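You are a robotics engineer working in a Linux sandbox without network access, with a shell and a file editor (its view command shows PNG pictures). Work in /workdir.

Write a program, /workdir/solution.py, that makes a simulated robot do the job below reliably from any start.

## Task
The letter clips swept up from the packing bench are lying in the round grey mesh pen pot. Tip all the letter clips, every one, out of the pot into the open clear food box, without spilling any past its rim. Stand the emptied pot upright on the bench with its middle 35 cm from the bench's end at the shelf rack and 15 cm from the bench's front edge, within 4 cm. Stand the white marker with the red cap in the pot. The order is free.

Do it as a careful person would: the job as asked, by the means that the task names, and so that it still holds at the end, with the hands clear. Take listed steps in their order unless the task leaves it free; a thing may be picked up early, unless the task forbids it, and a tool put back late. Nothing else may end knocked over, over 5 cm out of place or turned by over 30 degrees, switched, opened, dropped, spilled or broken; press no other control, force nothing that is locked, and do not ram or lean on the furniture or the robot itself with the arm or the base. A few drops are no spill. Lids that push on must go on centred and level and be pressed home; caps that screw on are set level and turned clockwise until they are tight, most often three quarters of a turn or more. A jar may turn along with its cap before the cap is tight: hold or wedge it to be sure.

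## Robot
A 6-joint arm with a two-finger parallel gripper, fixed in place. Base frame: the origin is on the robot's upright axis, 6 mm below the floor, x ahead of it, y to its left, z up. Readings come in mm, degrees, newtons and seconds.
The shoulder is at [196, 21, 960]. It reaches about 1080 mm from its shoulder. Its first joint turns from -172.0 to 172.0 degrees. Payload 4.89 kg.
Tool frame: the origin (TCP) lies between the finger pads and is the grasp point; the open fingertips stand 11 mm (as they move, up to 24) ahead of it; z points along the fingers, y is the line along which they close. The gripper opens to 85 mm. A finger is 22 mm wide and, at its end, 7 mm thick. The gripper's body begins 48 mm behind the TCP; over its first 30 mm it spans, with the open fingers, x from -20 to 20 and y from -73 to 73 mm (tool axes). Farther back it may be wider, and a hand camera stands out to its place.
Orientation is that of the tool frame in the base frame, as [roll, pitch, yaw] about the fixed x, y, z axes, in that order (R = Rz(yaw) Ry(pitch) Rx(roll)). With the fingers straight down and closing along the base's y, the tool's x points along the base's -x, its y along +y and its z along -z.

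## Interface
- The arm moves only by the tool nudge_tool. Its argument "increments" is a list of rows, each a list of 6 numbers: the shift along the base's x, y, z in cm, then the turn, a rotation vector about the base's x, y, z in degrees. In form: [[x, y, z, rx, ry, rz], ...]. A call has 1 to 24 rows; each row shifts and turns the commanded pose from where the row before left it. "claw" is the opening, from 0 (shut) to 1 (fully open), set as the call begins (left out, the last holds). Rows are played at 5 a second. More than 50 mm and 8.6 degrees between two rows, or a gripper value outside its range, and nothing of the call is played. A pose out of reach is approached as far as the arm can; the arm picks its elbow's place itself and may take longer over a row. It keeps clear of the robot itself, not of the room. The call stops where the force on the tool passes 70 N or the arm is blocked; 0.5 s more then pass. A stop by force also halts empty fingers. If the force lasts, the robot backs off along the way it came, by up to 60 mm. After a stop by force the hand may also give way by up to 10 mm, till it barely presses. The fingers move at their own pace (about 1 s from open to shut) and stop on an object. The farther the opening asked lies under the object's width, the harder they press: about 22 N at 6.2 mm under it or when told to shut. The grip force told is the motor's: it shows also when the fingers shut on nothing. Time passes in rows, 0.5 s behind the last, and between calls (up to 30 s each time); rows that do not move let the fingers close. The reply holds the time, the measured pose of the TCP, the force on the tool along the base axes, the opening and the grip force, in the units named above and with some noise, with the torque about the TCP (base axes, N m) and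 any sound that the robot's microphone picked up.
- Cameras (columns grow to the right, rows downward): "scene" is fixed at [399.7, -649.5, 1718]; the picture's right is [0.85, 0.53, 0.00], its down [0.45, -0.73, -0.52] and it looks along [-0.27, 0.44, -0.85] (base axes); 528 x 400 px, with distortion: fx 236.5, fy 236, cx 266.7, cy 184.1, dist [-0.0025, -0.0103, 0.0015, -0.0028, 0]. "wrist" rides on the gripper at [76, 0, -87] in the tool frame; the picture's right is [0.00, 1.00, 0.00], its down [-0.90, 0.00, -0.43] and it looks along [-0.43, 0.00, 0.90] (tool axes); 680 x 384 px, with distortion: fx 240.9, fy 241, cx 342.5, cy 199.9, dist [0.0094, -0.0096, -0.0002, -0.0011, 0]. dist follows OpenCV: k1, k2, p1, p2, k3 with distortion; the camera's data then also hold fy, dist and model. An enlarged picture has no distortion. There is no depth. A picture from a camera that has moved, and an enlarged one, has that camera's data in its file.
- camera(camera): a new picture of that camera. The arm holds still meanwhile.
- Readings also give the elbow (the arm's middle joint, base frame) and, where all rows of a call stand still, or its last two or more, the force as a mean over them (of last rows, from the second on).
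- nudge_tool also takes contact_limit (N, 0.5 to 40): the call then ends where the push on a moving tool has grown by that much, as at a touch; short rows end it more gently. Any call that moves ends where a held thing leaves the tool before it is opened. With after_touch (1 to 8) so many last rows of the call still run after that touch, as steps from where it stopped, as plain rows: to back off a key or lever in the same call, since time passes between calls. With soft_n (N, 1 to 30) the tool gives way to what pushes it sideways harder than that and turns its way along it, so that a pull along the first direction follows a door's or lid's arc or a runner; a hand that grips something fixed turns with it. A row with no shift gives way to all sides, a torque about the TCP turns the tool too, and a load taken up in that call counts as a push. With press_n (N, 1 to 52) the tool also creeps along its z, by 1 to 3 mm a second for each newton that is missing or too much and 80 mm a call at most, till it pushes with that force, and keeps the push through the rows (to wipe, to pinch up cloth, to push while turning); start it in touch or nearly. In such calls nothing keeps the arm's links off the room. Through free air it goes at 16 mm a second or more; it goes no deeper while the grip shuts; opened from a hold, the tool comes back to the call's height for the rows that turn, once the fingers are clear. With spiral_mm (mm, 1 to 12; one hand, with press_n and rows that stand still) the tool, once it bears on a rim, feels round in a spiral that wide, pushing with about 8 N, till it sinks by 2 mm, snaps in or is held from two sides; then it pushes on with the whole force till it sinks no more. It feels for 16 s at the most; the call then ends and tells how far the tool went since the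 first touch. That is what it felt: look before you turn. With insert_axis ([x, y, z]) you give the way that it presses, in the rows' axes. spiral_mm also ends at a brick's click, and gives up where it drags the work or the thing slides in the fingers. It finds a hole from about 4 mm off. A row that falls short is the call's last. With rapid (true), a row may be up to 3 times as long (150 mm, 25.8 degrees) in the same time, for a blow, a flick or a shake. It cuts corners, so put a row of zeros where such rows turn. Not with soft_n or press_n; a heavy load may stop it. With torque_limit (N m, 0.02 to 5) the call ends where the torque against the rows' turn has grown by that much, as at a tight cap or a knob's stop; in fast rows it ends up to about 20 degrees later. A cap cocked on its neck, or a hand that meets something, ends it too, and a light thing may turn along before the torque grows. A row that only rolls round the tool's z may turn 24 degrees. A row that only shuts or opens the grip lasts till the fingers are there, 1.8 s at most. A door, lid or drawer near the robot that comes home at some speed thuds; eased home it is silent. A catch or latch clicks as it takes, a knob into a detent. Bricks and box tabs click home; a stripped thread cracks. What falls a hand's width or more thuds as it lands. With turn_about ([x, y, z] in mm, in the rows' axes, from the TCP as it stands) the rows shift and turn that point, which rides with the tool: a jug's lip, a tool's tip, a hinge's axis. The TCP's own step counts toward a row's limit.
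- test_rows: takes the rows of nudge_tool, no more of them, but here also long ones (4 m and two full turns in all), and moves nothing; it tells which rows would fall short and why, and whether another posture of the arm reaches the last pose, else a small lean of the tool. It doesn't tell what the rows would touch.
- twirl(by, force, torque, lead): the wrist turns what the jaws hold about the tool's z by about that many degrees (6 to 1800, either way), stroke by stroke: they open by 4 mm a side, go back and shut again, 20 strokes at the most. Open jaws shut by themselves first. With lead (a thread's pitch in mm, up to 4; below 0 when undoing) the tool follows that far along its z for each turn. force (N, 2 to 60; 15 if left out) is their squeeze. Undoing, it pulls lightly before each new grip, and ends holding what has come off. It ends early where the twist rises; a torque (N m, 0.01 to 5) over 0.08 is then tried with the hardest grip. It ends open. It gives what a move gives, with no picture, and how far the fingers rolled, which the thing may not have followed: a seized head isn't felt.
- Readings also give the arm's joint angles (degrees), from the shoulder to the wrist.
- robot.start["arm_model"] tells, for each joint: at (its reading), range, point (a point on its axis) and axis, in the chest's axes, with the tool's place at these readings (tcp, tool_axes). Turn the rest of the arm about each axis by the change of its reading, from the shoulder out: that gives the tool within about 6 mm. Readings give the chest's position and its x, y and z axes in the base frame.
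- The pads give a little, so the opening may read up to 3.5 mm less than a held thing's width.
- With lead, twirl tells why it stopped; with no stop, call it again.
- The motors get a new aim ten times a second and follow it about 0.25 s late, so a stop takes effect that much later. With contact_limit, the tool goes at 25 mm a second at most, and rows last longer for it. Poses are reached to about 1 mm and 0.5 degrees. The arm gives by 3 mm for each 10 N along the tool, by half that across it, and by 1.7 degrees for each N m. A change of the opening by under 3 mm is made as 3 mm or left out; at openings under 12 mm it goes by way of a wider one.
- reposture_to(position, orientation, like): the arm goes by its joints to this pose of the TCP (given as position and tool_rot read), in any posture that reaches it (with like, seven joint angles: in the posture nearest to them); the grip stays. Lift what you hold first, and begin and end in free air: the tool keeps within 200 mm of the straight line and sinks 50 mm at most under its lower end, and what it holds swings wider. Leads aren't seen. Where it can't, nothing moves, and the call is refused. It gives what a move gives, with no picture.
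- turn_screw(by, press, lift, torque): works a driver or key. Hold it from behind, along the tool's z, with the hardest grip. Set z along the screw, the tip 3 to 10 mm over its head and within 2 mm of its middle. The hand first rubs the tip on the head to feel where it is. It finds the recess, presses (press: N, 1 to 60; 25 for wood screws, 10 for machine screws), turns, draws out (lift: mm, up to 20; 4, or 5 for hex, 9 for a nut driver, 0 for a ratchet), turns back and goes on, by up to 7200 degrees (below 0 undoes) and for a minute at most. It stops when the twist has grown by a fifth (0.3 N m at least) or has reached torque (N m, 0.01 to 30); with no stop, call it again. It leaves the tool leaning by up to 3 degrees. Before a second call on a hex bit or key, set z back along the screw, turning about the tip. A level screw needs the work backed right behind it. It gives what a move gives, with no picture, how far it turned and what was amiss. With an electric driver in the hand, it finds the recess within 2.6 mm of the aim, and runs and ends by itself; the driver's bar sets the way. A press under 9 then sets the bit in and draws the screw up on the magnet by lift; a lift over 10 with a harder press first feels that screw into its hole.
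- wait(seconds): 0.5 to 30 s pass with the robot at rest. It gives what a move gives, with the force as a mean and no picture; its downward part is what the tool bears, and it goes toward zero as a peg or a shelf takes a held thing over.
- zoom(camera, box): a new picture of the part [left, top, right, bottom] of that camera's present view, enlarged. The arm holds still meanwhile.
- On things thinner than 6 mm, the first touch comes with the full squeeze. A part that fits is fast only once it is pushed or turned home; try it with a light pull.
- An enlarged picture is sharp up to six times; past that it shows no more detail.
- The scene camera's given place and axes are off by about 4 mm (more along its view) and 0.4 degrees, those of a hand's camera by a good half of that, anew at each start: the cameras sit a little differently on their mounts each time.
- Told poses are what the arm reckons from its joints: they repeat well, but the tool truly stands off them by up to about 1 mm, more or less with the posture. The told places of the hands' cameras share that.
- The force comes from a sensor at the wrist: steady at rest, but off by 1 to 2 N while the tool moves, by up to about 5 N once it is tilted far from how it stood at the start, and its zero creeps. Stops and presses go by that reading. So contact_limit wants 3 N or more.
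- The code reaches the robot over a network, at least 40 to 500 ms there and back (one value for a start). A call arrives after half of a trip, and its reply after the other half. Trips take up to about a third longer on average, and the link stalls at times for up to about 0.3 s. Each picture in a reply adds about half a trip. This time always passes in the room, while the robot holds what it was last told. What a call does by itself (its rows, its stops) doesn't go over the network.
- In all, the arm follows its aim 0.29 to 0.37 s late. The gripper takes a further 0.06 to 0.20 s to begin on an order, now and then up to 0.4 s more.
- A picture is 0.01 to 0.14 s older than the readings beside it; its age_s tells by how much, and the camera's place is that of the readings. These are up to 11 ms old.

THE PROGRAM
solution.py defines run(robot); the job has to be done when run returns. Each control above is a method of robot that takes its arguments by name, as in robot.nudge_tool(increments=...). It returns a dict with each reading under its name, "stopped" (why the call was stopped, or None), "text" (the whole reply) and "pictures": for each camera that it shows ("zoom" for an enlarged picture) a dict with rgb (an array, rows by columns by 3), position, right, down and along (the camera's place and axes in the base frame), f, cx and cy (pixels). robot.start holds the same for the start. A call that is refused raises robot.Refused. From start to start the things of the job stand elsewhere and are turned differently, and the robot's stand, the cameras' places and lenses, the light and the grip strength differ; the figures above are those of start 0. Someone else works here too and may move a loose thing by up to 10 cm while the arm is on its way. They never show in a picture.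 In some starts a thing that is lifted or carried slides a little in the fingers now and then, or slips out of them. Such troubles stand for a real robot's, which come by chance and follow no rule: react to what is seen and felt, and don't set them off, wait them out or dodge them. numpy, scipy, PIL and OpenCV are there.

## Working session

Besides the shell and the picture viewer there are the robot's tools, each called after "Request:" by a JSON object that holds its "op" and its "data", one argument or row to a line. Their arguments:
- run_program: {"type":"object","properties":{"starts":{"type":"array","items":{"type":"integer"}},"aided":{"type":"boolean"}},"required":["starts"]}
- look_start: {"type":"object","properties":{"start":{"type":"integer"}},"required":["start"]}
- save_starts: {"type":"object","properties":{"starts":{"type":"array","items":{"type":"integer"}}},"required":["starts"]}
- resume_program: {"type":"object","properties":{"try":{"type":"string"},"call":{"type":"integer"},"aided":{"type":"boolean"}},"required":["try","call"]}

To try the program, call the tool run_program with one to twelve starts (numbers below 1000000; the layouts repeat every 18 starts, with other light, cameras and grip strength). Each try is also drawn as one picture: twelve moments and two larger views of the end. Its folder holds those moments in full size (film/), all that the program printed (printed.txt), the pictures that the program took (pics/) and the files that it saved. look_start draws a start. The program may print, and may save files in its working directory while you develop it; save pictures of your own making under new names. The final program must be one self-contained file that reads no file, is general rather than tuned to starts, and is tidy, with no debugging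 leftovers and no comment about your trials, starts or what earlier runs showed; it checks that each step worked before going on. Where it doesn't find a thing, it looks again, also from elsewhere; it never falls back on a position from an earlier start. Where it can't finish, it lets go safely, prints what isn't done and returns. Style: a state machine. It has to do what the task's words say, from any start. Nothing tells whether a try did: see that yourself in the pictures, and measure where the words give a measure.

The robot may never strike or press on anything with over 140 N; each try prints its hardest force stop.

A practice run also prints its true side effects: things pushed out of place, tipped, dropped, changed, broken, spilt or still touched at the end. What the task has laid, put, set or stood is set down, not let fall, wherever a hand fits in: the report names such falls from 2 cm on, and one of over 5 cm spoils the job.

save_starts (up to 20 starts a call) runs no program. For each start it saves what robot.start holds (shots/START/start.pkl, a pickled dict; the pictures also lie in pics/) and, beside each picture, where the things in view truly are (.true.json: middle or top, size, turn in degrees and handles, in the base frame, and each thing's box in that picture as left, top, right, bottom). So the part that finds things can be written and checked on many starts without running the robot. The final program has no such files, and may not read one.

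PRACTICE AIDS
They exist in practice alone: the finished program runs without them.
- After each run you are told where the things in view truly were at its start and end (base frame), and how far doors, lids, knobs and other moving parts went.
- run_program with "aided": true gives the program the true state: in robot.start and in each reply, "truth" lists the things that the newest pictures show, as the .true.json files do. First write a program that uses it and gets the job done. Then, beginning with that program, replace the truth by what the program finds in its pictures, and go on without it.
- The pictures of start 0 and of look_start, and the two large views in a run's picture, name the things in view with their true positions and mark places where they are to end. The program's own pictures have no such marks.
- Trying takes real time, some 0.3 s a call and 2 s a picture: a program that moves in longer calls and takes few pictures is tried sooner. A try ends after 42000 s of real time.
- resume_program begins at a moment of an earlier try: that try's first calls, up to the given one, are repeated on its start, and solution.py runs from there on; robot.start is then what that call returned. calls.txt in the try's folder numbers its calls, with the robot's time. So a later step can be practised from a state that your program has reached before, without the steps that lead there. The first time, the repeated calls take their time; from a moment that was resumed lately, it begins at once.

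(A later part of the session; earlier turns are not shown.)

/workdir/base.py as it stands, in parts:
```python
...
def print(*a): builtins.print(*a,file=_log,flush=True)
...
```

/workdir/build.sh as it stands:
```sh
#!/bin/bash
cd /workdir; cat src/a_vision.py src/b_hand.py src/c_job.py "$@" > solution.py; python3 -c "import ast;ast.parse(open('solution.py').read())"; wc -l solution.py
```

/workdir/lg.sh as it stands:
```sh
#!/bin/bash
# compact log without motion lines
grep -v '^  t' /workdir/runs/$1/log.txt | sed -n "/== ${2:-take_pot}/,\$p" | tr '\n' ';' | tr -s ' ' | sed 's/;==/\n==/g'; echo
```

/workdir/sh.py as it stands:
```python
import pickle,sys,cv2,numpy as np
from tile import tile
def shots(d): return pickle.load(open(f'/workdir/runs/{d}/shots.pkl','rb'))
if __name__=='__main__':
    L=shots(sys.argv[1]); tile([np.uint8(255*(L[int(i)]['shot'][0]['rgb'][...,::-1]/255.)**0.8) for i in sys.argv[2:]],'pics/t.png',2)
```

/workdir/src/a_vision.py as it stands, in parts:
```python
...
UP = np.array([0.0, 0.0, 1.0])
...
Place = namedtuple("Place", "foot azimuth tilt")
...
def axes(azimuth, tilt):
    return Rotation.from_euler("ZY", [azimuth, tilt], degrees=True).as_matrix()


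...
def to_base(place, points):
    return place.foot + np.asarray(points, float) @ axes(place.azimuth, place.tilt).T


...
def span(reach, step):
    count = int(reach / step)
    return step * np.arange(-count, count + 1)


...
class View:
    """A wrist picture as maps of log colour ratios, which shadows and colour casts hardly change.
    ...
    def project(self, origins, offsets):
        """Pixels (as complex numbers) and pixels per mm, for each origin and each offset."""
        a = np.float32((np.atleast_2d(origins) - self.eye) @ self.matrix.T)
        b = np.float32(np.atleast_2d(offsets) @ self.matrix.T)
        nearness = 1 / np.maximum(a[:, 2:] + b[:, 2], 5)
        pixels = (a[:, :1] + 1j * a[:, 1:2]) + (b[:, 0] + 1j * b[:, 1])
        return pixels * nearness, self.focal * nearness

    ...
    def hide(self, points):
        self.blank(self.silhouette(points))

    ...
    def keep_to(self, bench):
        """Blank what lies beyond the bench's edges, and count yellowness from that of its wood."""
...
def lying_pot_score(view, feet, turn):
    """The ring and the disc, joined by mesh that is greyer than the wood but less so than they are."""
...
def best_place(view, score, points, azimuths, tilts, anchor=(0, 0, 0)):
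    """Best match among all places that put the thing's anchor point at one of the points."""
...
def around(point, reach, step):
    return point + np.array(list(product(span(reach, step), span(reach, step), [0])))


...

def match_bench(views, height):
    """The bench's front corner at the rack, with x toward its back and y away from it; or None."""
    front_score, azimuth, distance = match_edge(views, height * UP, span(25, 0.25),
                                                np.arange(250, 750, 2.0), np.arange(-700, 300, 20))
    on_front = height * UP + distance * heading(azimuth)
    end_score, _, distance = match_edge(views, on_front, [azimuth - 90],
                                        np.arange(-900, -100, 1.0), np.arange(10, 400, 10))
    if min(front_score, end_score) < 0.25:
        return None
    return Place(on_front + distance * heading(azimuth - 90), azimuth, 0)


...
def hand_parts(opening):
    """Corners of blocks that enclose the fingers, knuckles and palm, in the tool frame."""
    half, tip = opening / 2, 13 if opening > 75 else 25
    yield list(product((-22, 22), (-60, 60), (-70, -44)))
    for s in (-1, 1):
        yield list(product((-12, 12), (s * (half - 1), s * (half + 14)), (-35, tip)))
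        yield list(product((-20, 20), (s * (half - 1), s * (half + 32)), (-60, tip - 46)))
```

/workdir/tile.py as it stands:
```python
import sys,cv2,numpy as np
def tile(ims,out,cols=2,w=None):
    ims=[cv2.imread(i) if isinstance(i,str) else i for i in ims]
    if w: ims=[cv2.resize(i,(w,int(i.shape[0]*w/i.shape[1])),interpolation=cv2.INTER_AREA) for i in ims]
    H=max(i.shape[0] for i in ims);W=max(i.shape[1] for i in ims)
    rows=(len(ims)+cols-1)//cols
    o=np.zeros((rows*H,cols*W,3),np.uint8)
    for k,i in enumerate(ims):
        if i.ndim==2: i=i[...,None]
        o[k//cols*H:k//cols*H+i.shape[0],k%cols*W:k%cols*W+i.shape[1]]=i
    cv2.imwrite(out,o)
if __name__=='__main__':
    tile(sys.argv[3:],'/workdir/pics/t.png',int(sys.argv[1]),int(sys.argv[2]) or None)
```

View /workdir/pics/t.png

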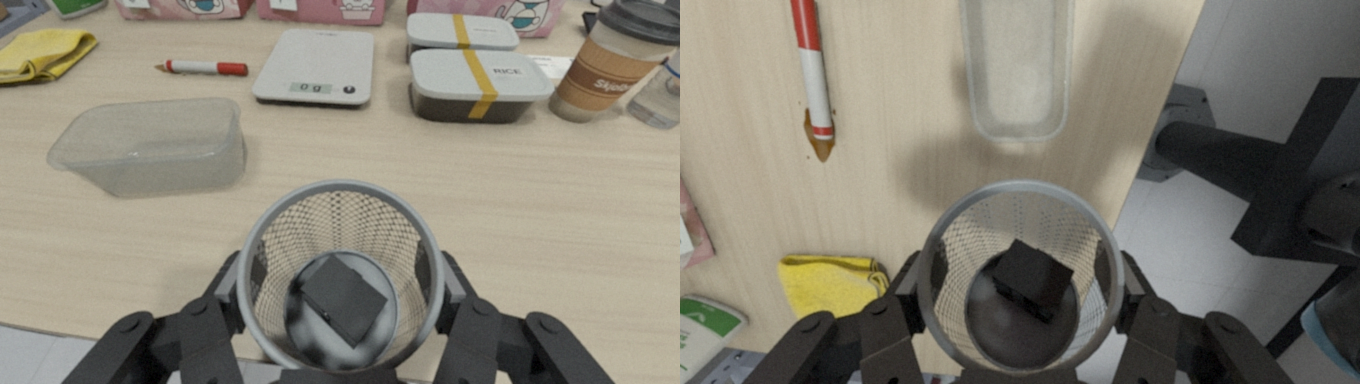

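Request:
{"op": "run_program", "data": {
  "starts": [26,27,28,29,30,31,32,33,34,35,36,37]
}}

```text
start 26: the program ran to its end; ended at 275 s after 125 calls; force stops 0; side effects: none; picture: runs/017_start26/film.png
truly, at the start (base frame, mm): pen pot middle [625.0, -158.0, 950.0], turned -110.0 degrees; food box middle [605.0, 56.0, 931.0], turned 170.0 degrees; letter clip middle [626.0, -158.0, 924.0], turned -110.0 degrees; packing bench top [859.0, -270.0, 901.0], turned -91.0 degrees; marker pen middle [833.0, 10.0, 910.0], turned -1.0 degrees
truly, at the end (base frame, mm): pen pot middle [605.0, 182.0, 950.0], turned 7.0 degrees; food box middle [599.0, 56.0, 931.0], turned 170.0 degrees; letter clip middle [634.0, 44.0, 912.0], turned 6.0 degrees; letter clip middle [565.0, 48.0, 923.0], turned 126.0 degrees; letter clip middle [556.0, 81.0, 931.0], turned 169.0 degrees; packing bench top [859.0, -270.0, 901.0], turned -91.0 degrees; marker pen middle [603.0, 181.0, 965.0], turned 77.0 degrees; marker cap middle [604.0, 182.0, 1017.0], turned 77.0 degrees; clip tail middle [554.0, 83.0, 925.0], turned to -0.0 degrees (shut 0.0, open 22.0); clip tail middle [562.0, 42.0, 922.0], turned to -0.0 degrees (shut 0.0, open 22.0); clip tail middle [634.0, 48.0, 907.0], turned to -0.0 degrees (shut 0.0, open 22.0); cleaning cloth middle [846.0, 329.0, 913.0], its own corners [[768.0, 398.0, 904.0], [765.0, 384.0, 910.0], [757.0, 385.0, 915.0], [777.0, 398.0, 922.0]], 28% lying open; top drawer middle [701.0, 171.0, 771.0], slid to 0.0 (shut 0.0, open 475.0)
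truly, parts that move: clip tail turns from 0 (shut) to 22 (open) degrees: -0 at the start, -0 to -0 on the way, -0 at the end; top drawer slides from 0 (shut) to 475 (open) mm: 0 at the start, 0 to 0 on the way, 0 at the end; second drawer slides from 0 (shut) to 475 (open) mm: 0 at the start, 0 to 0 on the way, 0 at the end; kitchen scale tare button slides from 0 (shut) to 2 (open) mm: -0 at the start, -0 to -0 on the way, -0 at the end; clip tail turns from 0 (shut) to 22 (open) degrees: -0 at the start, -0 to -0 on the way, -0 at the end; clip tail turns from 0 (shut) to 22 (open) degrees: -0 at the start, -0 to -0 on the way, -0 at the end; clip tail turns from 0 (shut) to 22 (open) degrees: -0 at the start, -0 to -0 on the way, -0 at the end; clip tail turns from 0 (shut) to 22 (open) degrees: -0 at the start, -0 to -0 on the way, -0 at the end
Setback in pour: the pot slipped out of the fingers
Setback in pour: the pot slipped out of the fingers
Setback in pour: the pot slipped out of the fingers
Setback in stand_marker: the marker slipped out of the fingers
The job is done.
goal [605.6 181.7 900.4]

start 27: the program ran to its end; ended at 149 s after 63 calls; force stops 0; side effects: none; picture: runs/017_start27/film.png
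truly, at the start (base frame, mm): pen pot middle [613.0, -249.0, 952.0], turned 12.0 degrees; food box middle [625.0, -81.0, 933.0], turned 140.0 degrees; letter clip middle [613.0, -247.0, 913.0], turned 12.0 degrees; letter clip middle [613.0, -247.0, 926.0], turned 12.0 degrees; letter clip middle [613.0, -247.0, 939.0], turned 12.0 degrees; packing bench top [900.0, -194.0, 903.0], turned -83.0 degrees; marker pen middle [836.0, 81.0, 912.0], turned 7.0 degrees
truly, at the end (base frame, mm): pen pot middle [588.0, 221.0, 952.0], turned 48.0 degrees; food box middle [624.0, -81.0, 933.0], turned 141.0 degrees; letter clip middle [623.0, -86.0, 914.0], turned -46.0 degrees; letter clip middle [611.0, -65.0, 923.0], turned -46.0 degrees; letter clip middle [588.0, -44.0, 924.0], turned 131.0 degrees; packing bench top [900.0, -194.0, 903.0], turned -83.0 degrees; marker pen middle [590.0, 220.0, 967.0], turned 83.0 degrees; marker cap middle [590.0, 221.0, 1019.0], turned 83.0 degrees; clip tail middle [594.0, -45.0, 926.0], turned to -0.0 degrees (shut 0.0, open 22.0); cleaning cloth middle [807.0, 399.0, 916.0], its own corners [[721.0, 456.0, 906.0], [719.0, 442.0, 912.0], [711.0, 442.0, 918.0], [729.0, 458.0, 924.0]], 28% lying open; top drawer middle [684.0, 223.0, 773.0], slid to 0.0 (shut 0.0, open 475.0)
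truly, parts that move: clip tail turns from 0 (shut) to 22 (open) degrees: -0 at the start, -0 to -0 on the way, -0 at the end; top drawer slides from 0 (shut) to 475 (open) mm: 0 at the start, 0 to 0 on the way, 0 at the end; second drawer slides from 0 (shut) to 475 (open) mm: 0 at the start, 0 to 0 on the way, 0 at the end; kitchen scale tare button slides from 0 (shut) to 2 (open) mm: -0 at the start, -0 to -0 on the way, -0 at the end; clip tail turns from 0 (shut) to 22 (open) degrees: -0 at the start, -0 to -0 on the way, -0 at the end; clip tail turns from 0 (shut) to 22 (open) degrees: -0 at the start, -0 to -0 on the way, -0 at the end; clip tail turns from 0 (shut) to 22 (open) degrees: -0 at the start, -0 to -0 on the way, -0 at the end
The job is done.
goal [587.9 222.6 903. ]

start 28: the program ran to its end; ended at 160 s after 55 calls; force stops 0; side effects: pen pot tipped; pen pot was dropped, not set down; picture: runs/017_start28/film.png
truly, at the start (base frame, mm): pen pot middle [539.0, -391.0, 956.0], turned -145.0 degrees; food box middle [584.0, -209.0, 937.0], turned -39.0 degrees; letter clip middle [541.0, -392.0, 929.0], turned -145.0 degrees; letter clip middle [541.0, -392.0, 942.0], turned -145.0 degrees; packing bench top [917.0, -338.0, 907.0], turned -92.0 degrees; marker pen middle [896.0, -57.0, 916.0], turned -2.0 degrees
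truly, at the end (base frame, mm): pen pot middle [579.0, -470.0, 946.0], turned -151.0 degrees; food box middle [584.0, -209.0, 937.0], turned -39.0 degrees; letter clip middle [568.0, -459.0, 929.0], turned -161.0 degrees; letter clip middle [583.0, -476.0, 927.0], turned 168.0 degrees; letter clip middle [604.0, -508.0, 923.0], turned 119.0 degrees; packing bench top [917.0, -338.0, 907.0], turned -92.0 degrees; marker pen middle [896.0, -57.0, 916.0], turned -2.0 degrees
truly, parts that move: clip tail turns from 0 (shut) to 22 (open) degrees: -0 at the start, -0 to -0 on the way, -0 at the end; top drawer slides from 0 (shut) to 475 (open) mm: 0 at the start, 0 to 0 on the way, 0 at the end; second drawer slides from 0 (shut) to 475 (open) mm: 0 at the start, 0 to 0 on the way, 0 at the end; kitchen scale tare button slides from 0 (shut) to 2 (open) mm: -0 at the start, -0 to -0 on the way, -0 at the end; clip tail turns from 0 (shut) to 22 (open) degrees: -0 at the start, -0 to -0 on the way, -0 at the end; clip tail turns from 0 (shut) to 22 (open) degrees: -0 at the start, -0 to -0 on the way, -0 at the end; clip tail turns from 0 (shut) to 22 (open) degrees: -0 at the start, -0 to -0 on the way, -0 at the end; clip tail turns from 0 (shut) to 22 (open) degrees: -0 at the start, -0 to -0 on the way, -0 at the end
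Setback in pour: the pot slipped out of the fingers
Setback in pour: the pot slipped out of the fingers
Giving up: the pot is nowhere to be seen on the bench
Not done: tipping the clips into the box; standing the pot at its place; standing the marker in the pot
goal [671.9 117.5 905.8]

start 29: the program ran to its end; ended at 165 s after 66 calls; force stops 0; side effects: none; picture: runs/017_start29/film.png
truly, at the start (base frame, mm): pen pot middle [538.0, -358.0, 963.0], turned -163.0 degrees; food box middle [743.0, -3.0, 944.0], turned -75.0 degrees; letter clip middle [538.0, -360.0, 923.0], turned -163.0 degrees; letter clip middle [538.0, -360.0, 936.0], turned -163.0 degrees; letter clip middle [538.0, -360.0, 949.0], turned -163.0 degrees; packing bench top [874.0, -295.0, 914.0], turned -91.0 degrees; marker pen middle [847.0, -14.0, 923.0], turned -1.0 degrees
truly, at the end (base frame, mm): pen pot middle [619.0, 161.0, 963.0], turned 175.0 degrees; food box middle [742.0, -3.0, 944.0], turned -74.0 degrees; letter clip middle [735.0, 0.0, 925.0], turned -81.0 degrees; letter clip middle [723.0, 37.0, 933.0], turned 10.0 degrees; letter clip middle [751.0, -60.0, 935.0], turned 80.0 degrees; packing bench top [874.0, -295.0, 914.0], turned -91.0 degrees; marker pen middle [616.0, 162.0, 977.0], turned 75.0 degrees; marker cap middle [617.0, 163.0, 1029.0], turned 75.0 degrees; clip tail middle [718.0, 40.0, 930.0], turned to -0.0 degrees (shut 0.0, open 22.0); clip tail middle [756.0, -55.0, 936.0], turned to -0.0 degrees (shut 0.0, open 22.0); cleaning cloth middle [860.0, 305.0, 926.0], its own corners [[782.0, 373.0, 917.0], [778.0, 359.0, 922.0], [771.0, 361.0, 928.0], [790.0, 374.0, 934.0]], 28% lying open; top drawer middle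 [715.0, 147.0, 784.0], slid to 0.0 (shut 0.0, open 475.0)
truly, parts that move: clip tail turns from 0 (shut) to 22 (open) degrees: -0 at the start, -0 to -0 on the way, -0 at the end; clip tail turns from 0 (shut) to 22 (open) degrees: -0 at the start, -0 to -0 on the way, -0 at the end; clip tail turns from 0 (shut) to 22 (open) degrees: -0 at the start, -0 to -0 on the way, -0 at the end; clip tail turns from 0 (shut) to 22 (open) degrees: -0 at the start, -0 to -0 on the way, -0 at the end; top drawer slides from 0 (shut) to 475 (open) mm: 0 at the start, 0 to 0 on the way, 0 at the end; second drawer slides from 0 (shut) to 475 (open) mm: 0 at the start, 0 to 0 on the way, 0 at the end; kitchen scale tare button slides from 0 (shut) to 2 (open) mm: -0 at the start, -0 to -0 on the way, -0 at the end; clip tail turns from 0 (shut) to 22 (open) degrees: -0 at the start, -0 to -0 on the way, -0 at the end
The job is done.
goal [619.4 159.6 913.7]

start 30: the program ran to its end; ended at 150 s after 65 calls; force stops 0; side effects: none; picture: runs/017_start30/film.png
truly, at the start (base frame, mm): pen pot middle [663.0, -373.0, 964.0], turned 89.0 degrees; food box middle [578.0, 19.0, 946.0], turned -177.0 degrees; letter clip middle [661.0, -373.0, 925.0], turned 89.0 degrees; letter clip middle [661.0, -373.0, 938.0], turned 89.0 degrees; letter clip middle [662.0, -373.0, 951.0], turned 89.0 degrees; packing bench top [901.0, -323.0, 916.0], turned -93.0 degrees; marker pen middle [886.0, -41.0, 924.0], turned -3.0 degrees
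truly, at the end (base frame, mm): pen pot middle [666.0, 135.0, 964.0], turned 130.0 degrees; food box middle [575.0, 21.0, 946.0], turned -177.0 degrees; letter clip middle [578.0, 11.0, 939.0], turned -79.0 degrees; letter clip middle [591.0, 26.0, 927.0], turned -79.0 degrees; letter clip middle [543.0, 25.0, 927.0], turned -16.0 degrees; packing bench top [901.0, -323.0, 916.0], turned -93.0 degrees; marker pen middle [665.0, 137.0, 979.0], turned 74.0 degrees; marker cap middle [665.0, 139.0, 1031.0], turned 74.0 degrees; clip tail middle [582.0, 12.0, 934.0], turned to -0.0 degrees (shut 0.0, open 22.0); clip tail middle [595.0, 26.0, 921.0], turned to -0.0 degrees (shut 0.0, open 22.0); clip tail middle [545.0, 29.0, 921.0], turned to -0.0 degrees (shut 0.0, open 22.0); cleaning cloth middle [913.0, 277.0, 928.0], its own corners [[838.0, 349.0, 918.0], [834.0, 335.0, 924.0], [827.0, 336.0, 930.0], [847.0, 349.0, 936.0]], 28% lying open; top drawer middle [761.0, 125.0, 785.0], slid to 0.0 (shut 0.0, open 475.0)
truly, parts that move: clip tail turns from 0 (shut) to 22 (open) degrees: -0 at the start, -0 to -0 on the way, -0 at the end; top drawer slides from 0 (shut) to 475 (open) mm: 0 at the start, 0 to 0 on the way, 0 at the end; second drawer slides from 0 (shut) to 475 (open) mm: 0 at the start, 0 to 0 on the way, 0 at the end; kitchen scale tare button slides from 0 (shut) to 2 (open) mm: -0 at the start, -0 to -0 on the way, -0 at the end; clip tail turns from 0 (shut) to 22 (open) degrees: -0 at the start, -0 to -0 on the way, -0 at the end; clip tail turns from 0 (shut) to 22 (open) degrees: -0 at the start, -0 to -0 on the way, -0 at the end; clip tail turns from 0 (shut) to 22 (open) degrees: -0 at the start, -0 to -0 on the way, -0 at the end
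The job is done.
goal [666.8 136.4 915.4]

start 31: the program ran to its end; ended at 152 s after 64 calls; force stops 0; side effects: none; picture: runs/017_start31/film.png
truly, at the start (base frame, mm): pen pot middle [679.0, -460.0, 960.0], turned 36.0 degrees; food box middle [653.0, -66.0, 941.0], turned 166.0 degrees; letter clip middle [678.0, -459.0, 921.0], turned 36.0 degrees; letter clip middle [678.0, -459.0, 934.0], turned 36.0 degrees; letter clip middle [678.0, -459.0, 947.0], turned 36.0 degrees; packing bench top [921.0, -285.0, 911.0], turned -87.0 degrees; marker pen middle [875.0, -6.0, 920.0], turned 3.0 degrees
truly, at the end (base frame, mm): pen pot middle [634.0, 144.0, 960.0], turned 92.0 degrees; food box middle [652.0, -66.0, 941.0], turned 166.0 degrees; letter clip middle [647.0, -58.0, 934.0], turned -146.0 degrees; letter clip middle [663.0, -59.0, 922.0], turned -123.0 degrees; letter clip middle [609.0, -66.0, 921.0], turned -130.0 degrees; packing bench top [921.0, -285.0, 911.0], turned -87.0 degrees; marker pen middle [634.0, 143.0, 975.0], turned 79.0 degrees; marker cap middle [634.0, 144.0, 1027.0], turned 79.0 degrees; clip tail middle [645.0, -54.0, 939.0], turned to -0.0 degrees (shut 0.0, open 22.0); clip tail middle [606.0, -63.0, 926.0], turned to -0.0 degrees (shut 0.0, open 22.0); cleaning cloth middle [865.0, 313.0, 924.0], its own corners [[783.0, 375.0, 914.0], [780.0, 361.0, 920.0], [773.0, 362.0, 926.0], [792.0, 376.0, 932.0]], 28% lying open; top drawer middle [732.0, 145.0, 781.0], slid to 0.0 (shut 0.0, open 475.0)
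truly, parts that move: clip tail turns from 0 (shut) to 22 (open) degrees: -0 at the start, -0 to -0 on the way, -0 at the end; top drawer slides from 0 (shut) to 475 (open) mm: 0 at the start, 0 to 0 on the way, 0 at the end; second drawer slides from 0 (shut) to 475 (open) mm: 0 at the start, 0 to 0 on the way, 0 at the end; kitchen scale tare button slides from 0 (shut) to 2 (open) mm: -0 at the start, -0 to -0 on the way, -0 at the end; clip tail turns from 0 (shut) to 22 (open) degrees: -0 at the start, -0 to -0 on the way, -0 at the end; clip tail turns from 0 (shut) to 22 (open) degrees: -0 at the start, -0 to -0 on the way, -0 at the end; clip tail turns from 0 (shut) to 22 (open) degrees: -0 at the start, -0 to -0 on the way, -0 at the end; clip tail turns from 0 (shut) to 22 (open) degrees: -0 at the start, -0 to -0 on the way, -0 at the end
The job is done.
goal [634.8 144.2 911.2]

start 32: the program ran to its end; ended at 121 s after 38 calls; force stops 0; side effects: pen pot tipped; picture: runs/017_start32/film.png
truly, at the start (base frame, mm): pen pot middle [680.0, -187.0, 956.0], turned 149.0 degrees; food box middle [598.0, -20.0, 938.0], turned -178.0 degrees; letter clip middle [679.0, -188.0, 917.0], turned 149.0 degrees; letter clip middle [679.0, -188.0, 930.0], turned 149.0 degrees; letter clip middle [679.0, -188.0, 943.0], turned 149.0 degrees; packing bench top [945.0, -275.0, 907.0], turned -89.0 degrees; marker pen middle [911.0, 5.0, 916.0], turned 1.0 degrees; clip tail middle [681.0, -185.0, 948.0], turned to -0.0 degrees (shut 0.0, open 22.0)
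truly, at the end (base frame, mm): pen pot middle [736.0, -250.0, 947.0], turned -141.0 degrees; food box middle [598.0, -20.0, 938.0], turned -178.0 degrees; letter clip middle [723.0, -232.0, 928.0], turned -80.0 degrees; letter clip middle [743.0, -266.0, 925.0], turned -54.0 degrees; letter clip middle [772.0, -298.0, 920.0], turned -57.0 degrees; packing bench top [945.0, -275.0, 907.0], turned -89.0 degrees; marker pen middle [911.0, 5.0, 916.0], turned 1.0 degrees
truly, parts that move: clip tail turns from 0 (shut) to 22 (open) degrees: -0 at the start, -0 to -0 on the way, -0 at the end; top drawer slides from 0 (shut) to 475 (open) mm: 0 at the start, 0 to 0 on the way, 0 at the end; second drawer slides from 0 (shut) to 475 (open) mm: 0 at the start, 0 to 0 on the way, 0 at the end; kitchen scale tare button slides from 0 (shut) to 2 (open) mm: -0 at the start, -0 to -0 on the way, -0 at the end; clip tail turns from 0 (shut) to 22 (open) degrees: -0 at the start, -0 to -0 on the way, -0 at the end; clip tail turns from 0 (shut) to 22 (open) degrees: -0 at the start, -0 to -0 on the way, -0 at the end; clip tail turns from 0 (shut) to 22 (open) degrees: -0 at the start, -0 to -0 on the way, -0 at the end
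Setback in pour: the pot slipped out of the fingers
Giving up: the pot is nowhere to be seen on the bench
Not done: tipping the clips into the box; standing the pot at its place; standing the marker in the pot
goal [676.5 169.8 907.1]

start 33: the program ran to its end; ended at 175 s after 78 calls; force stops 0; side effects: none; picture: runs/017_start33/film.png
truly, at the start (base frame, mm): pen pot middle [656.0, -497.0, 949.0], turned 83.0 degrees; food box middle [566.0, -111.0, 930.0], turned -152.0 degrees; letter clip middle [654.0, -497.0, 923.0], turned 83.0 degrees; letter clip middle [654.0, -497.0, 935.0], turned 83.0 degrees; packing bench top [872.0, -366.0, 900.0], turned -90.0 degrees; marker pen middle [844.0, -85.0, 909.0], turned 0.0 degrees
truly, at the end (base frame, mm): pen pot middle [611.0, 88.0, 949.0], turned 54.0 degrees; food box middle [564.0, -111.0, 930.0], turned -152.0 degrees; letter clip middle [600.0, -104.0, 911.0], turned -156.0 degrees; letter clip middle [525.0, -127.0, 910.0], turned -33.0 degrees; packing bench top [872.0, -366.0, 900.0], turned -90.0 degrees; marker pen middle [610.0, 89.0, 964.0], turned 69.0 degrees; marker cap middle [611.0, 90.0, 1016.0], turned 69.0 degrees; clip tail middle [543.0, -102.0, 925.0], turned to -0.0 degrees (shut 0.0, open 22.0); clip tail middle [601.0, -108.0, 906.0], turned to -0.0 degrees (shut 0.0, open 22.0); clip tail middle [522.0, -131.0, 915.0], turned to -0.0 degrees (shut 0.0, open 22.0); cleaning cloth middle [856.0, 234.0, 912.0], its own corners [[778.0, 302.0, 903.0], [774.0, 288.0, 909.0], [767.0, 289.0, 914.0], [786.0, 302.0, 921.0]], 28% lying open; top drawer middle [711.0, 75.0, 770.0], slid to 0.0 (shut 0.0, open 475.0)
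truly, parts that move: clip tail turns from 0 (shut) to 22 (open) degrees: -0 at the start, -0 to -0 on the way, -0 at the end; top drawer slides from 0 (shut) to 475 (open) mm: 0 at the start, 0 to 0 on the way, 0 at the end; second drawer slides from 0 (shut) to 475 (open) mm: 0 at the start, 0 to 0 on the way, 0 at the end; kitchen scale tare button slides from 0 (shut) to 2 (open) mm: -0 at the start, -0 to -0 on the way, -0 at the end; clip tail turns from 0 (shut) to 22 (open) degrees: -0 at the start, -0 to -0 on the way, -0 at the end; clip tail turns from 0 (shut) to 22 (open) degrees: -0 at the start, -0 to -0 on the way, -0 at the end; clip tail turns from 0 (shut) to 22 (open) degrees: -0 at the start, -0 to -0 on the way, -0 at the end
Setback in take_pot: the pot slid in the fingers
The job is done.
goal [612.8  85.7 900.3]

start 34: the program ran to its end; ended at 176 s after 66 calls; force stops 0; side effects: none; picture: runs/017_start34/film.png
truly, at the start (base frame, mm): pen pot middle [612.0, -334.0, 952.0], turned 4.0 degrees; food box middle [692.0, -26.0, 933.0], turned 63.0 degrees; letter clip middle [612.0, -332.0, 913.0], turned 4.0 degrees; letter clip middle [612.0, -332.0, 925.0], turned 4.0 degrees; letter clip middle [612.0, -332.0, 938.0], turned 4.0 degrees; packing bench top [841.0, -340.0, 903.0], turned -95.0 degrees; marker pen middle [834.0, -58.0, 912.0], turned -5.0 degrees
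truly, at the end (base frame, mm): pen pot middle [619.0, 125.0, 952.0], turned -27.0 degrees; food box middle [692.0, -26.0, 933.0], turned 64.0 degrees; letter clip middle [668.0, -42.0, 937.0], turned 79.0 degrees; letter clip middle [702.0, -16.0, 914.0], turned 111.0 degrees; letter clip middle [680.0, -58.0, 914.0], turned -99.0 degrees; packing bench top [841.0, -340.0, 903.0], turned -95.0 degrees; marker pen middle [616.0, 125.0, 966.0], turned 72.0 degrees; marker cap middle [616.0, 126.0, 1018.0], turned 72.0 degrees; clip tail middle [663.0, -38.0, 936.0], turned to -0.0 degrees (shut 0.0, open 22.0); clip tail middle [699.0, -18.0, 909.0], turned to -0.0 degrees (shut 0.0, open 22.0); clip tail middle [684.0, -58.0, 909.0], turned to -0.0 degrees (shut 0.0, open 22.0); cleaning cloth middle [869.0, 260.0, 915.0], its own corners [[797.0, 333.0, 906.0], [792.0, 319.0, 912.0], [785.0, 321.0, 917.0], [805.0, 333.0, 924.0]], 28% lying open; top drawer middle [714.0, 112.0, 773.0], slid to 0.0 (shut 0.0, open 475.0)
truly, parts that move: clip tail turns from 0 (shut) to 22 (open) degrees: -0 at the start, -0 to -0 on the way, -0 at the end; top drawer slides from 0 (shut) to 475 (open) mm: 0 at the start, 0 to 0 on the way, 0 at the end; second drawer slides from 0 (shut) to 475 (open) mm: 0 at the start, 0 to 0 on the way, 0 at the end; kitchen scale tare button slides from 0 (shut) to 2 (open) mm: -0 at the start, -0 to -0 on the way, -0 at the end; clip tail turns from 0 (shut) to 22 (open) degrees: -0 at the start, -0 to -0 on the way, -0 at the end; clip tail turns from 0 (shut) to 22 (open) degrees: -0 at the start, -0 to -0 on the way, -0 at the end; spray bottle trigger turns from 0 (shut) to 20 (open) degrees: -0 at the start, -0 to -0 on the way, -0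 at the end; clip tail turns from 0 (shut) to 22 (open) degrees: -0 at the start, -0 to -0 on the way, -0 at the end
The job is done.
goal [618.4 124.2 903.1]

start 35: the program ran to its end; ended at 218 s after 81 calls; force stops 0; side effects: none; picture: runs/017_start35/film.png
truly, at the start (base frame, mm): pen pot middle [565.0, -412.0, 956.0], turned 0.0 degrees; food box middle [526.0, -163.0, 937.0], turned 179.0 degrees; letter clip middle [565.0, -410.0, 917.0], turned 0.0 degrees; letter clip middle [565.0, -410.0, 930.0], turned 0.0 degrees; letter clip middle [565.0, -410.0, 942.0], turned 0.0 degrees; packing bench top [846.0, -447.0, 907.0], turned -96.0 degrees; marker pen middle [847.0, -165.0, 916.0], turned -6.0 degrees; clip tail middle [565.0, -414.0, 948.0], turned to -0.0 degrees (shut 0.0, open 22.0)
truly, at the end (base frame, mm): pen pot middle [638.0, 22.0, 956.0], turned 42.0 degrees; food box middle [526.0, -163.0, 937.0], turned 178.0 degrees; letter clip middle [507.0, -168.0, 926.0], turned -142.0 degrees; letter clip middle [562.0, -154.0, 918.0], turned 112.0 degrees; packing bench top [846.0, -447.0, 907.0], turned -96.0 degrees; marker pen middle [639.0, 22.0, 971.0], turned 67.0 degrees; marker cap middle [640.0, 23.0, 1023.0], turned 67.0 degrees; clip tail middle [506.0, -165.0, 933.0], turned to -0.0 degrees (shut 0.0, open 22.0); clip tail middle [486.0, -158.0, 922.0], turned to -0.0 degrees (shut 0.0, open 22.0); cleaning cloth middle [892.0, 151.0, 919.0], its own corners [[821.0, 227.0, 910.0], [816.0, 213.0, 916.0], [809.0, 216.0, 921.0], [830.0, 227.0, 928.0]], 28% lying open; top drawer middle [732.0, 8.0, 777.0], slid to 0.0 (shut 0.0, open 475.0)
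truly, parts that move: clip tail turns from 0 (shut) to 22 (open) degrees: -0 at the start, -0 to -0 on the way, -0 at the end; top drawer slides from 0 (shut) to 475 (open) mm: 0 at the start, 0 to 0 on the way, 0 at the end; second drawer slides from 0 (shut) to 475 (open) mm: 0 at the start, 0 to 0 on the way, 0 at the end; kitchen scale tare button slides from 0 (shut) to 2 (open) mm: -0 at the start, -0 to -0 on the way, -0 at the end; clip tail turns from 0 (shut) to 22 (open) degrees: -0 at the start, -0 to -0 on the way, -0 at the end; clip tail turns from 0 (shut) to 22 (open) degrees: -0 at the start, -0 to -0 on the way, -0 at the end; clip tail turns from 0 (shut) to 22 (open) degrees: -0 at the start, -0 to -0 on the way, -0 at the end; clip tail turns from 0 (shut) to 22 (open) degrees: -0 at the start, -0 to -0 on the way, -0 at the end
Setback in pour: the pot slipped out of the fingers
The job is done.
goal [638.7  22.8 907.3]

start 36: the program ran to its end; ended at 163 s after 64 calls; force stops 0; side effects: none; picture: runs/017_start36/film.png
truly, at the start (base frame, mm): pen pot middle [529.0, -483.0, 952.0], turned 94.0 degrees; food box middle [630.0, -1.0, 933.0], turned -27.0 degrees; letter clip middle [527.0, -483.0, 913.0], turned 94.0 degrees; letter clip middle [527.0, -483.0, 926.0], turned 94.0 degrees; letter clip middle [527.0, -483.0, 938.0], turned 94.0 degrees; packing bench top [845.0, -325.0, 903.0], turned -93.0 degrees; marker pen middle [828.0, -43.0, 912.0], turned -3.0 degrees; clip tail middle [531.0, -483.0, 944.0], turned to -0.0 degrees (shut 0.0, open 22.0)
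truly, at the end (base frame, mm): pen pot middle [610.0, 138.0, 952.0], turned 150.0 degrees; food box middle [629.0, -1.0, 933.0], turned -27.0 degrees; letter clip middle [638.0, 6.0, 929.0], turned -90.0 degrees; letter clip middle [605.0, -8.0, 923.0], turned -125.0 degrees; letter clip middle [588.0, 12.0, 913.0], turned -83.0 degrees; packing bench top [845.0, -325.0, 903.0], turned -93.0 degrees; marker pen middle [607.0, 141.0, 967.0], turned 75.0 degrees; marker cap middle [607.0, 142.0, 1019.0], turned 75.0 degrees; clip tail middle [644.0, 6.0, 933.0], turned to -0.0 degrees (shut 0.0, open 22.0); clip tail middle [602.0, -8.0, 929.0], turned to -0.0 degrees (shut 0.0, open 22.0); clip tail middle [584.0, 12.0, 918.0], turned to -0.0 degrees (shut 0.0, open 22.0); cleaning cloth middle [852.0, 275.0, 915.0], its own corners [[777.0, 346.0, 906.0], [773.0, 332.0, 912.0], [766.0, 334.0, 918.0], [786.0, 346.0, 924.0]], 28% lying open; top drawer middle [702.0, 122.0, 773.0], slid to 0.0 (shut 0.0, open 475.0)
truly, parts that move: clip tail turns from 0 (shut) to 22 (open) degrees: -0 at the start, -0 to -0 on the way, -0 at the end; top drawer slides from 0 (shut) to 475 (open) mm: 0 at the start, 0 to 0 on the way, 0 at the end; second drawer slides from 0 (shut) to 475 (open) mm: 0 at the start, 0 to 0 on the way, 0 at the end; kitchen scale tare button slides from 0 (shut) to 2 (open) mm: -0 at the start, -0 to -0 on the way, -0 at the end; clip tail turns from 0 (shut) to 22 (open) degrees: -0 at the start, -0 to -0 on the way, -0 at the end; clip tail turns from 0 (shut) to 22 (open) degrees: -0 at the start, -0 to -0 on the way, -0 at the end; clip tail turns from 0 (shut) to 22 (open) degrees: -0 at the start, -0 to -0 on the way, -0 at the end
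The job is done.
goal [610.1 138.3 902.2]

start 37: the program ran to its end; ended at 149 s after 64 calls; force stops 0; side effects: none; picture: runs/017_start37/film.png
truly, at the start (base frame, mm): pen pot middle [694.0, -364.0, 948.0], turned 90.0 degrees; food box middle [699.0, -177.0, 930.0], turned -64.0 degrees; letter clip middle [692.0, -364.0, 909.0], turned 90.0 degrees; letter clip middle [692.0, -364.0, 922.0], turned 90.0 degrees; letter clip middle [693.0, -364.0, 935.0], turned 90.0 degrees; packing bench top [906.0, -334.0, 900.0], turned -91.0 degrees; marker pen middle [884.0, -52.0, 908.0], turned -1.0 degrees
truly, at the end (base frame, mm): pen pot middle [659.0, 121.0, 948.0], turned 127.0 degrees; food box middle [700.0, -177.0, 930.0], turned -64.0 degrees; letter clip middle [716.0, -210.0, 911.0], turned -149.0 degrees; letter clip middle [707.0, -152.0, 917.0], turned -157.0 degrees; letter clip middle [677.0, -139.0, 909.0], turned -167.0 degrees; packing bench top [906.0, -334.0, 900.0], turned -91.0 degrees; marker pen middle [657.0, 122.0, 963.0], turned 73.0 degrees; marker cap middle [657.0, 123.0, 1015.0], turned 73.0 degrees; clip tail middle [676.0, -135.0, 915.0], turned to -0.0 degrees (shut 0.0, open 22.0); clip tail middle [708.0, -148.0, 922.0], turned to -0.0 degrees (shut 0.0, open 22.0); cleaning cloth middle [902.0, 266.0, 912.0], its own corners [[825.0, 336.0, 902.0], [821.0, 322.0, 908.0], [814.0, 323.0, 914.0], [834.0, 336.0, 920.0]], 28% lying open; top drawer middle [754.0, 110.0, 769.0], slid to 0.0 (shut 0.0, open 475.0); clip tail middle [718.0, -214.0, 905.0], turned to -0.0 degrees (shut 0.0, open 22.0)
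truly, parts that move: clip tail turns from 0 (shut) to 22 (open) degrees: -0 at the start, -0 to -0 on the way, -0 at the end; top drawer slides from 0 (shut) to 475 (open) mm: 0 at the start, 0 to 0 on the way, 0 at the end; second drawer slides from 0 (shut) to 475 (open) mm: 0 at the start, 0 to 0 on the way, 0 at the end; kitchen scale tare button slides from 0 (shut) to 2 (open) mm: -0 at the start, -0 to -0 on the way, -0 at the end; clip tail turns from 0 (shut) to 22 (open) degrees: -0 at the start, -0 to -0 on the way, -0 at the end; clip tail turns from 0 (shut) to 22 (open) degrees: -0 at the start, -0 to -0 on the way, -0 at the end; clip tail turns from 0 (shut) to 22 (open) degrees: -0 at the start, -0 to -0 on the way, -0 at the end; clip tail turns from 0 (shut) to 22 (open) degrees: -0 at the start, -0 to -0 on the way, -0 at the end
The job is done.
goal [659.4 122.8 899.3]
```

```bash
cd /workdir && for s in 26 28 32 35 33; do echo "--- $s"; grep -E '^  t|follow|^==' runs/017_start$s/log.txt | grep -B6 -A1 -E 'recover' | cut -c1-125 | grep -v '^--' | grep -v '^== recover'; done
```

```text
--- 26
  t64.3 [ 627.9 -156.8  979.1] 21 60 w 84.7 F [-0.2, -0.2, -0.7]  
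  t66.5 [ 627.5 -156.9  979.1] 21 60 w 78.1 F [-0.1, -0.3, -0.1]  
  t67.7 [ 627.8 -156.9  999.2] 21 60 w 78.1 F [1.0, -0.4, -3.3]  
     follow 0.28 [ 3.3  0.7 75.7] 59.5
== pour
  t70.9 [ 627.  -157.2 1070.3] 21 52 w 60.1 F [0.5, 0.1, -1.0] stopped in row 5: the held thing left the tool; the commanded 
== take_pot
  t97.1 [ 650.5 -163.4  978. ] 21 60 w 84.7 F [0.5, 0.1, -1.7]  
  t99.6 [ 650.9 -162.9  978.3] 21 60 w 79.6 F [1.0, -0.2, -1.2]  
  t100.8 [ 650.9 -162.9  998.2] 21 60 w 79.6 F [0.9, 0.5, -3.7]  
     follow 0.26 [ 1.5  0.  77. ] 58.5
== pour
  t103.8 [ 650.8 -163.5 1070.9] 21 54 w 60.1 F [0.7, -0.1, -1.8] stopped in row 4: the held thing left the tool; the commande
== take_pot
  t130.0 [ 661.5 -148.8  978.7] 22 60 w 84.7 F [0.5, 0.1, -1.2]  
  t132.2 [ 661.5 -148.8  978.7] 23 60 w 79.2 F [0.4, 0.0, -1.0]  
  t133.4 [ 661.8 -148.8  998.5] 23 60 w 79.2 F [0.8, -0.4, -3.5]  
     follow 0.25 [ 2.7  0.3 76.1] 57.0
== pour
  t137.0 [ 662.1 -148.9 1070.7] 22 47 w 60.1 F [0.9, 0.3, -1.6] stopped in row 5: the held thing left the tool; the commanded
== take_pot
  t214.6 [831.6 -45.6 929.2] 90 35 w 42.9 F [-0.1, -0.4, -2.3]  
  t217.0 [831.6 -45.6 929.1] 90 35 w 20.9 F [-0.4, -0.2, -2.0]  
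  t218.2 [831.8 -45.6 948.8] 90 35 w 20.9 F [-0.6, -0.1, -3.6]  
     follow 0.62 [ 16.9  -0.4 120.5] -51.5
== stand_marker
  t220.3 [ 794.1  -43.6 1100.6] 90 35 w 0.0 F [-0.2, -0.5, -3.0] stopped in row 5: the held thing left the tool; the commande
== inspect
--- 28
  t64.7 [ 541.  -390.9  984.4] -1 60 w 85.2 F [-1.0, -0.9, 3.2]  
  t67.0 [ 540.7 -390.9  984.5] -1 60 w 79.0 F [-1.7, -1.1, 3.8]  
  t68.3 [ 541.2 -390.5 1003.4] -1 60 w 79.0 F [-0.5, -0.9, 1.0]  
     follow 0.31 [-2.7  0.3 79. ] 61.0
== pour
  t71.6 [ 541.5 -390.8 1076.4] -1 52 w 59.2 F [-0.6, -0.6, 1.9] stopped in row 5: the held thing left the tool; the commanded
== take_pot
  t99.8 [ 540.7 -393.8  984.1] -1 60 w 85.2 F [-1.0, -0.8, 3.1]  
  t102.2 [ 540.5 -393.9  984.6] -1 60 w 78.7 F [-1.1, -0.8, 4.9]  
  t103.4 [ 540.6 -393.9 1004.5] -1 60 w 78.7 F [-0.4, -0.2, 0.9]  
     follow 0.30 [ 0.4 -0.  78.1] 60.0
== pour
  t107.2 [ 539.9 -393.9 1075.6] -1 47 w 59.2 F [-0.3, -0.3, 1.3] stopped in row 5: the held thing left the tool; the commande
== take_pot
--- 32
  t63.1 [ 681.1 -185.7  985.6] 20 60 w 85.2 F [-2.7, 0.6, 2.5]  
  t65.4 [ 680.9 -185.8  985.6] 20 60 w 78.8 F [-3.1, 0.4, 2.9]  
  t66.7 [ 681.1 -185.6 1005.3] 20 60 w 78.8 F [-2.3, 0.9, 0.8]  
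     follow 0.29 [-3.1 -0.3 79.9] 62.0
== pour
  t70.4 [ 680.9 -186.1 1077.3] 20 46 w 60.0 F [-1.9, 0.3, 1.4] stopped in row 6: the held thing left the tool; the commanded 
== take_pot
--- 35
  t69.9 [ 566.1 -411.3  985.3] -1 60 w 84.7 F [-1.9, -1.1, -1.5]  
  t72.3 [ 565.9 -411.1  985.5] -1 60 w 79.5 F [-2.1, -1.5, -0.4]  
  t73.9 [ 566.  -411.3 1005.6] -1 60 w 79.5 F [-1.0, -1.0, -3.2]  
     follow 0.32 [-0.4 -0.7 77.5] 60.5
== pour
  t78.3 [ 566.6 -411.5 1077.4] -1 47 w 60.0 F [-1.6, -0.6, -1.5] stopped in row 5: the held thing left the tool; the commande
== take_pot
--- 33
  t62.9 [ 656.2 -498.2  979. ] -2 60 w 79.6 F [0.4, 0.6, -1.2]  
  t64.0 [ 656.  -498.   999.3] -2 60 w 79.3 F [0.4, 0.3, -1.8]  
     follow 0.26 [ -2.2  -0.  100.9] 61.0
  t66.2 [ 655.6 -498.3  999.5] -2 60 w 79.3 F [1.5, -0.6, -1.0] stopped in row 3: the force on the tool changed by as much as
  t68.1 [ 656.1 -497.3  999.5] -2 60 w 85.3 F [0.9, 0.3, -2.0]  
  t69.7 [ 604.4 -495.4 1029. ] -2 60 w 85.3 F [1.2, 0.6, -1.2]  
== take_pot
```

```bash
cd /workdir && ./lg.sh 017_start32 | cut -c1-900; ./lg.sh 017_start28 | tail -2 | cut -c1-900; grep -E '^  t|^==' runs/017_start32/log.txt | sed -n '/== pour/,+6p' | cut -c1-260; python3 sh.py 017_start32 6 7 8 9
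```

```text
== take_pot; pic 4; match pot 0.73 [ 679.6 -186.1 907.1] az0; pic 5; match pot 0.67 [ 681. -186.1 907.1] az0; confirm pot . -> [1.5 0. 0. ]; pic 6; follow 0.29 [-3.1 -0.3 79.9] 62.0
== pour
== recover
== take_pot; pic 7; match pot 0.15 [ 771.3 -309.2 907.1] az0; match lying_pot 0.20 [ 757.9 -308.2 907.1] az273; pic 8; match pot 0.22 [ 878.4 -395.9 907.1] az0; match lying_pot 0.25 [ 903. -630.8 907.1] az1; pic 9; match pot 0.16 [1029.3 381.7 907.1] az0; match lying_pot 0.19 [884.4 353.9 907.1] az84; pic 10; match pot 0.19 [ 938.7 -411. 907.1] az0; match lying_pot 0.22 [ 963.7 -662.3 907.1] az104; pic 11; match pot 0.15 [1079.4 -373.6 907.1] az0; match lying_pot 0.22 [ 874.5 -381. 907.1] az105; pic 12; match pot 0.19 [ 883.3 -351.4 907.1] az0; match lying_pot 0.23 [ 874.5 -381.6 907.1] az106
== let_go;
== take_pot; pic 11; match pot 0.22 [ 990.4 -429. 905.8] az0; match lying_pot 0.29 [ 906.4 -425.6 905.8] az178; pic 12; match pot 0.19 [ 892.2 -528.5 905.8] az0; match lying_pot 0.18 [ 843.3 -446.4 905.8] az102; pic 13; match pot 0.23 [ 890.9 -552.1 905.8] az0; match lying_pot 0.26 [ 891.3 -657. 905.8] az258; pic 14; match pot 0.16 [ 849.9 -200.3 905.8] az0; match lying_pot 0.15 [1066.7 -12.6 905.8] az183; pic 15; match pot 0.18 [892.6 148.6 905.8] az0; match lying_pot 0.20 [1031.2 251.2 905.8] az75; pic 16; match pot 0.20 [ 857.4 -584.4 905.8] az0; match lying_pot 0.19 [ 849.3 -470.5 905.8] az35
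== let_go;
== pour
  t70.4 [ 680.9 -186.1 1077.3] 20 46 w 60.0 F [-1.9, 0.3, 1.4] stopped in row 6: the held thing left the tool; the commanded pose is now the measured one 
== recover
== take_pot
  t77.8 [ 719.8  -80.2 1208.6] 90 10 w 85.2 F [-0.7, 0.0, 0.2]  
  t85.7 [ 600.3  -80.1 1327.6] 180 0 w 85.2 F [0.3, -0.1, -0.2]  
  t92.5 [ 619.9  150.6 1208. ] 120 10 w 85.2 F [0.0, 0.2, -0.3]  
```

View /workdir/pics/t.png

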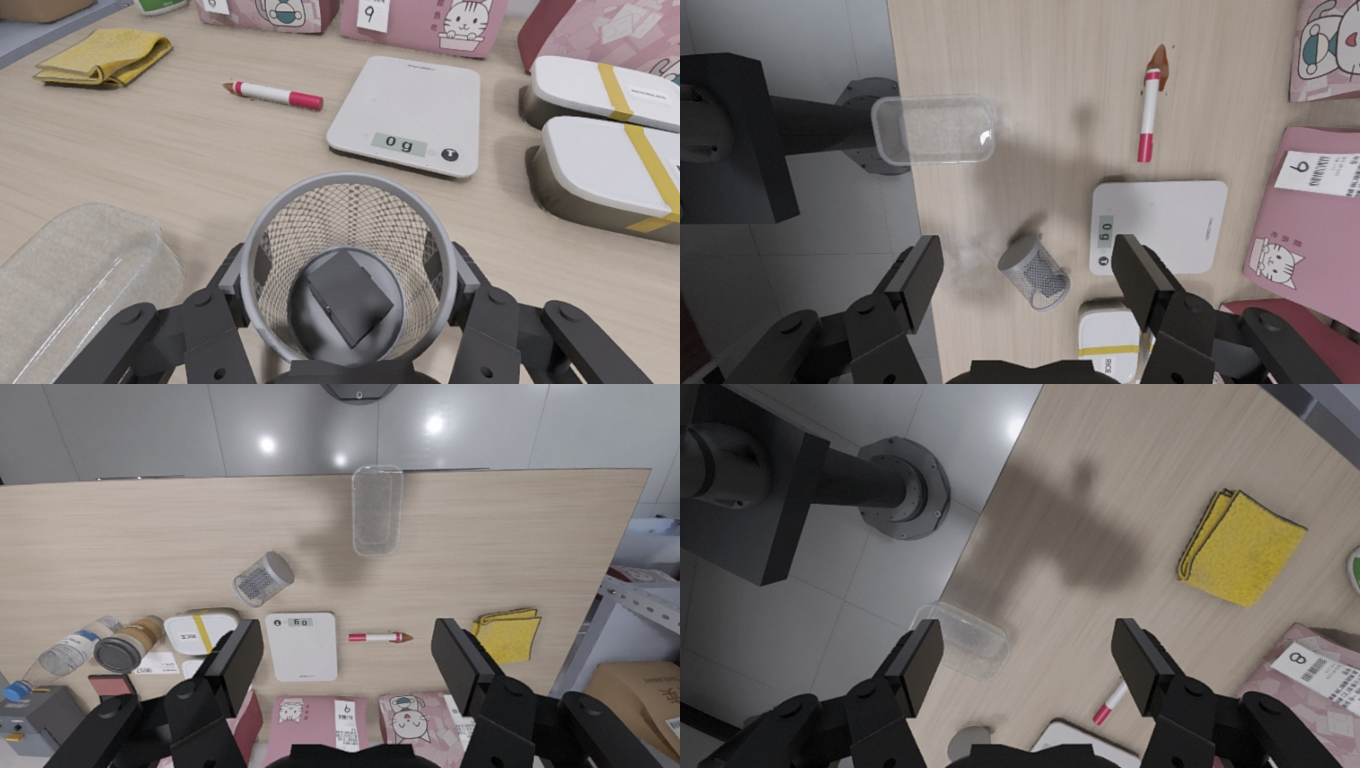

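```bash
cd /workdir && cat > evl.py <<'EOF'
import pickle,re,sys,warnings,numpy as np,cv2
warnings.simplefilter('ignore')
exec(open('src/a_vision.py').read())
from tile import tile
def bench_of(run):
    l=[x for x in open(f'runs/{run}/log.txt') if 'match_bench' in x][-1]
    v=[float(x) for x in re.findall(r'-?\d+\.?\d*',l)]
    return Place(np.array(v[:3]),v[3],0)
def view_of(run,i):
    d=pickle.load(open(f'runs/{run}/shots.pkl','rb'))[i]
    m=pickle.load(open(f'runs/{run}/shots.pkl','rb'))[-1]['mount']
    v=View(*d['shot'],m)
    for p in hand_parts(d['opening']): v.hide(v.tcp+p@v.tool.T)
    v.keep_to(bench_of(run)); v.rgb=d['shot'][0]['rgb']; return v
CASES=[('017_start32',[7,8,10,11,12],(736,-250),-51),('017_start28',[11,12,13,16],(579,-470),-61),('015_start1',[14,15,16],(748,159),41),('014_start10',[0,1,2,4,5],(739,169),42)]
if __name__=='__main__':
  ims=[]
  for run,idx,xy,az in CASES:
    b=bench_of(run)
    for i in idx:
        v=view_of(run,i)
        mid=np.r_[xy,b.foot[2]+40]
        s,pl=best_place(v,pot_score,around(mid,4,1),az+span(8,2),[90],49*UP)
        print(run,i,'pot %.2f'%s,to_base(pl,49*UP).round(),pl.azimuth,'lying %.2f'%lying_pot_score(v,pl.foot[None],axes(pl.azimuth,90))[0])
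        c=v.project(mid,np.zeros(3))[0][0,0]; r=int(v.project(mid,np.zeros(3))[1][0,0]*85)
        crop=lambda a: cv2.resize(cv2.getRectSubPix(a,(2*r,2*r),(float(c.real),float(c.imag))),(200,200),interpolation=cv2.INTER_CUBIC)
        y=np.uint8(np.clip(np.nan_to_num(v.yellow,nan=-1)*400+200,0,255))
        ims.append(np.vstack([crop(np.ascontiguousarray(v.rgb[...,::-1])),crop(cv2.cvtColor(y,cv2.COLOR_GRAY2BGR))]))
  tile([ims[k] for k in (0,1,2,5,6,7,9,10,11,13,15,16)],'pics/t.png',6)
EOF
python3 evl.py
```

```text
017_start32 7 pot 0.18 [ 735. -249.  947.] -53 lying 0.03
017_start32 8 pot 0.30 [ 736. -248.  947.] -53 lying 0.10
017_start32 10 pot 0.33 [ 738. -248.  947.] -53 lying 0.22
017_start32 11 pot 0.19 [ 736. -247.  947.] -55 lying 0.08
017_start32 12 pot 0.16 [ 739. -246.  947.] -59 lying 0.04
017_start28 11 pot 0.15 [ 583. -474.  946.] -59 lying -0.02
017_start28 12 pot 0.06 [ 583. -474.  946.] -53 lying -0.14
017_start28 13 pot 0.20 [ 581. -472.  946.] -59 lying 0.10
017_start28 16 pot 0.12 [ 582. -472.  946.] -57 lying 0.08
015_start1 14 pot 0.37 [749. 161. 954.] 41 lying 0.37
015_start1 15 pot 0.46 [748. 158. 954.] 41 lying 0.42
015_start1 16 pot 0.30 [747. 161. 954.] 43 lying 0.32
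014_start10 0 pot 0.38 [739. 166. 941.] 44 lying 0.38
014_start10 1 pot 0.48 [738. 168. 941.] 42 lying 0.44
014_start10 2 pot 0.42 [739. 167. 941.] 42 lying 0.40
014_start10 4 pot 0.47 [740. 168. 941.] 42 lying 0.42
014_start10 5 pot 0.38 [738. 169. 941.] 42 lying 0.29
```

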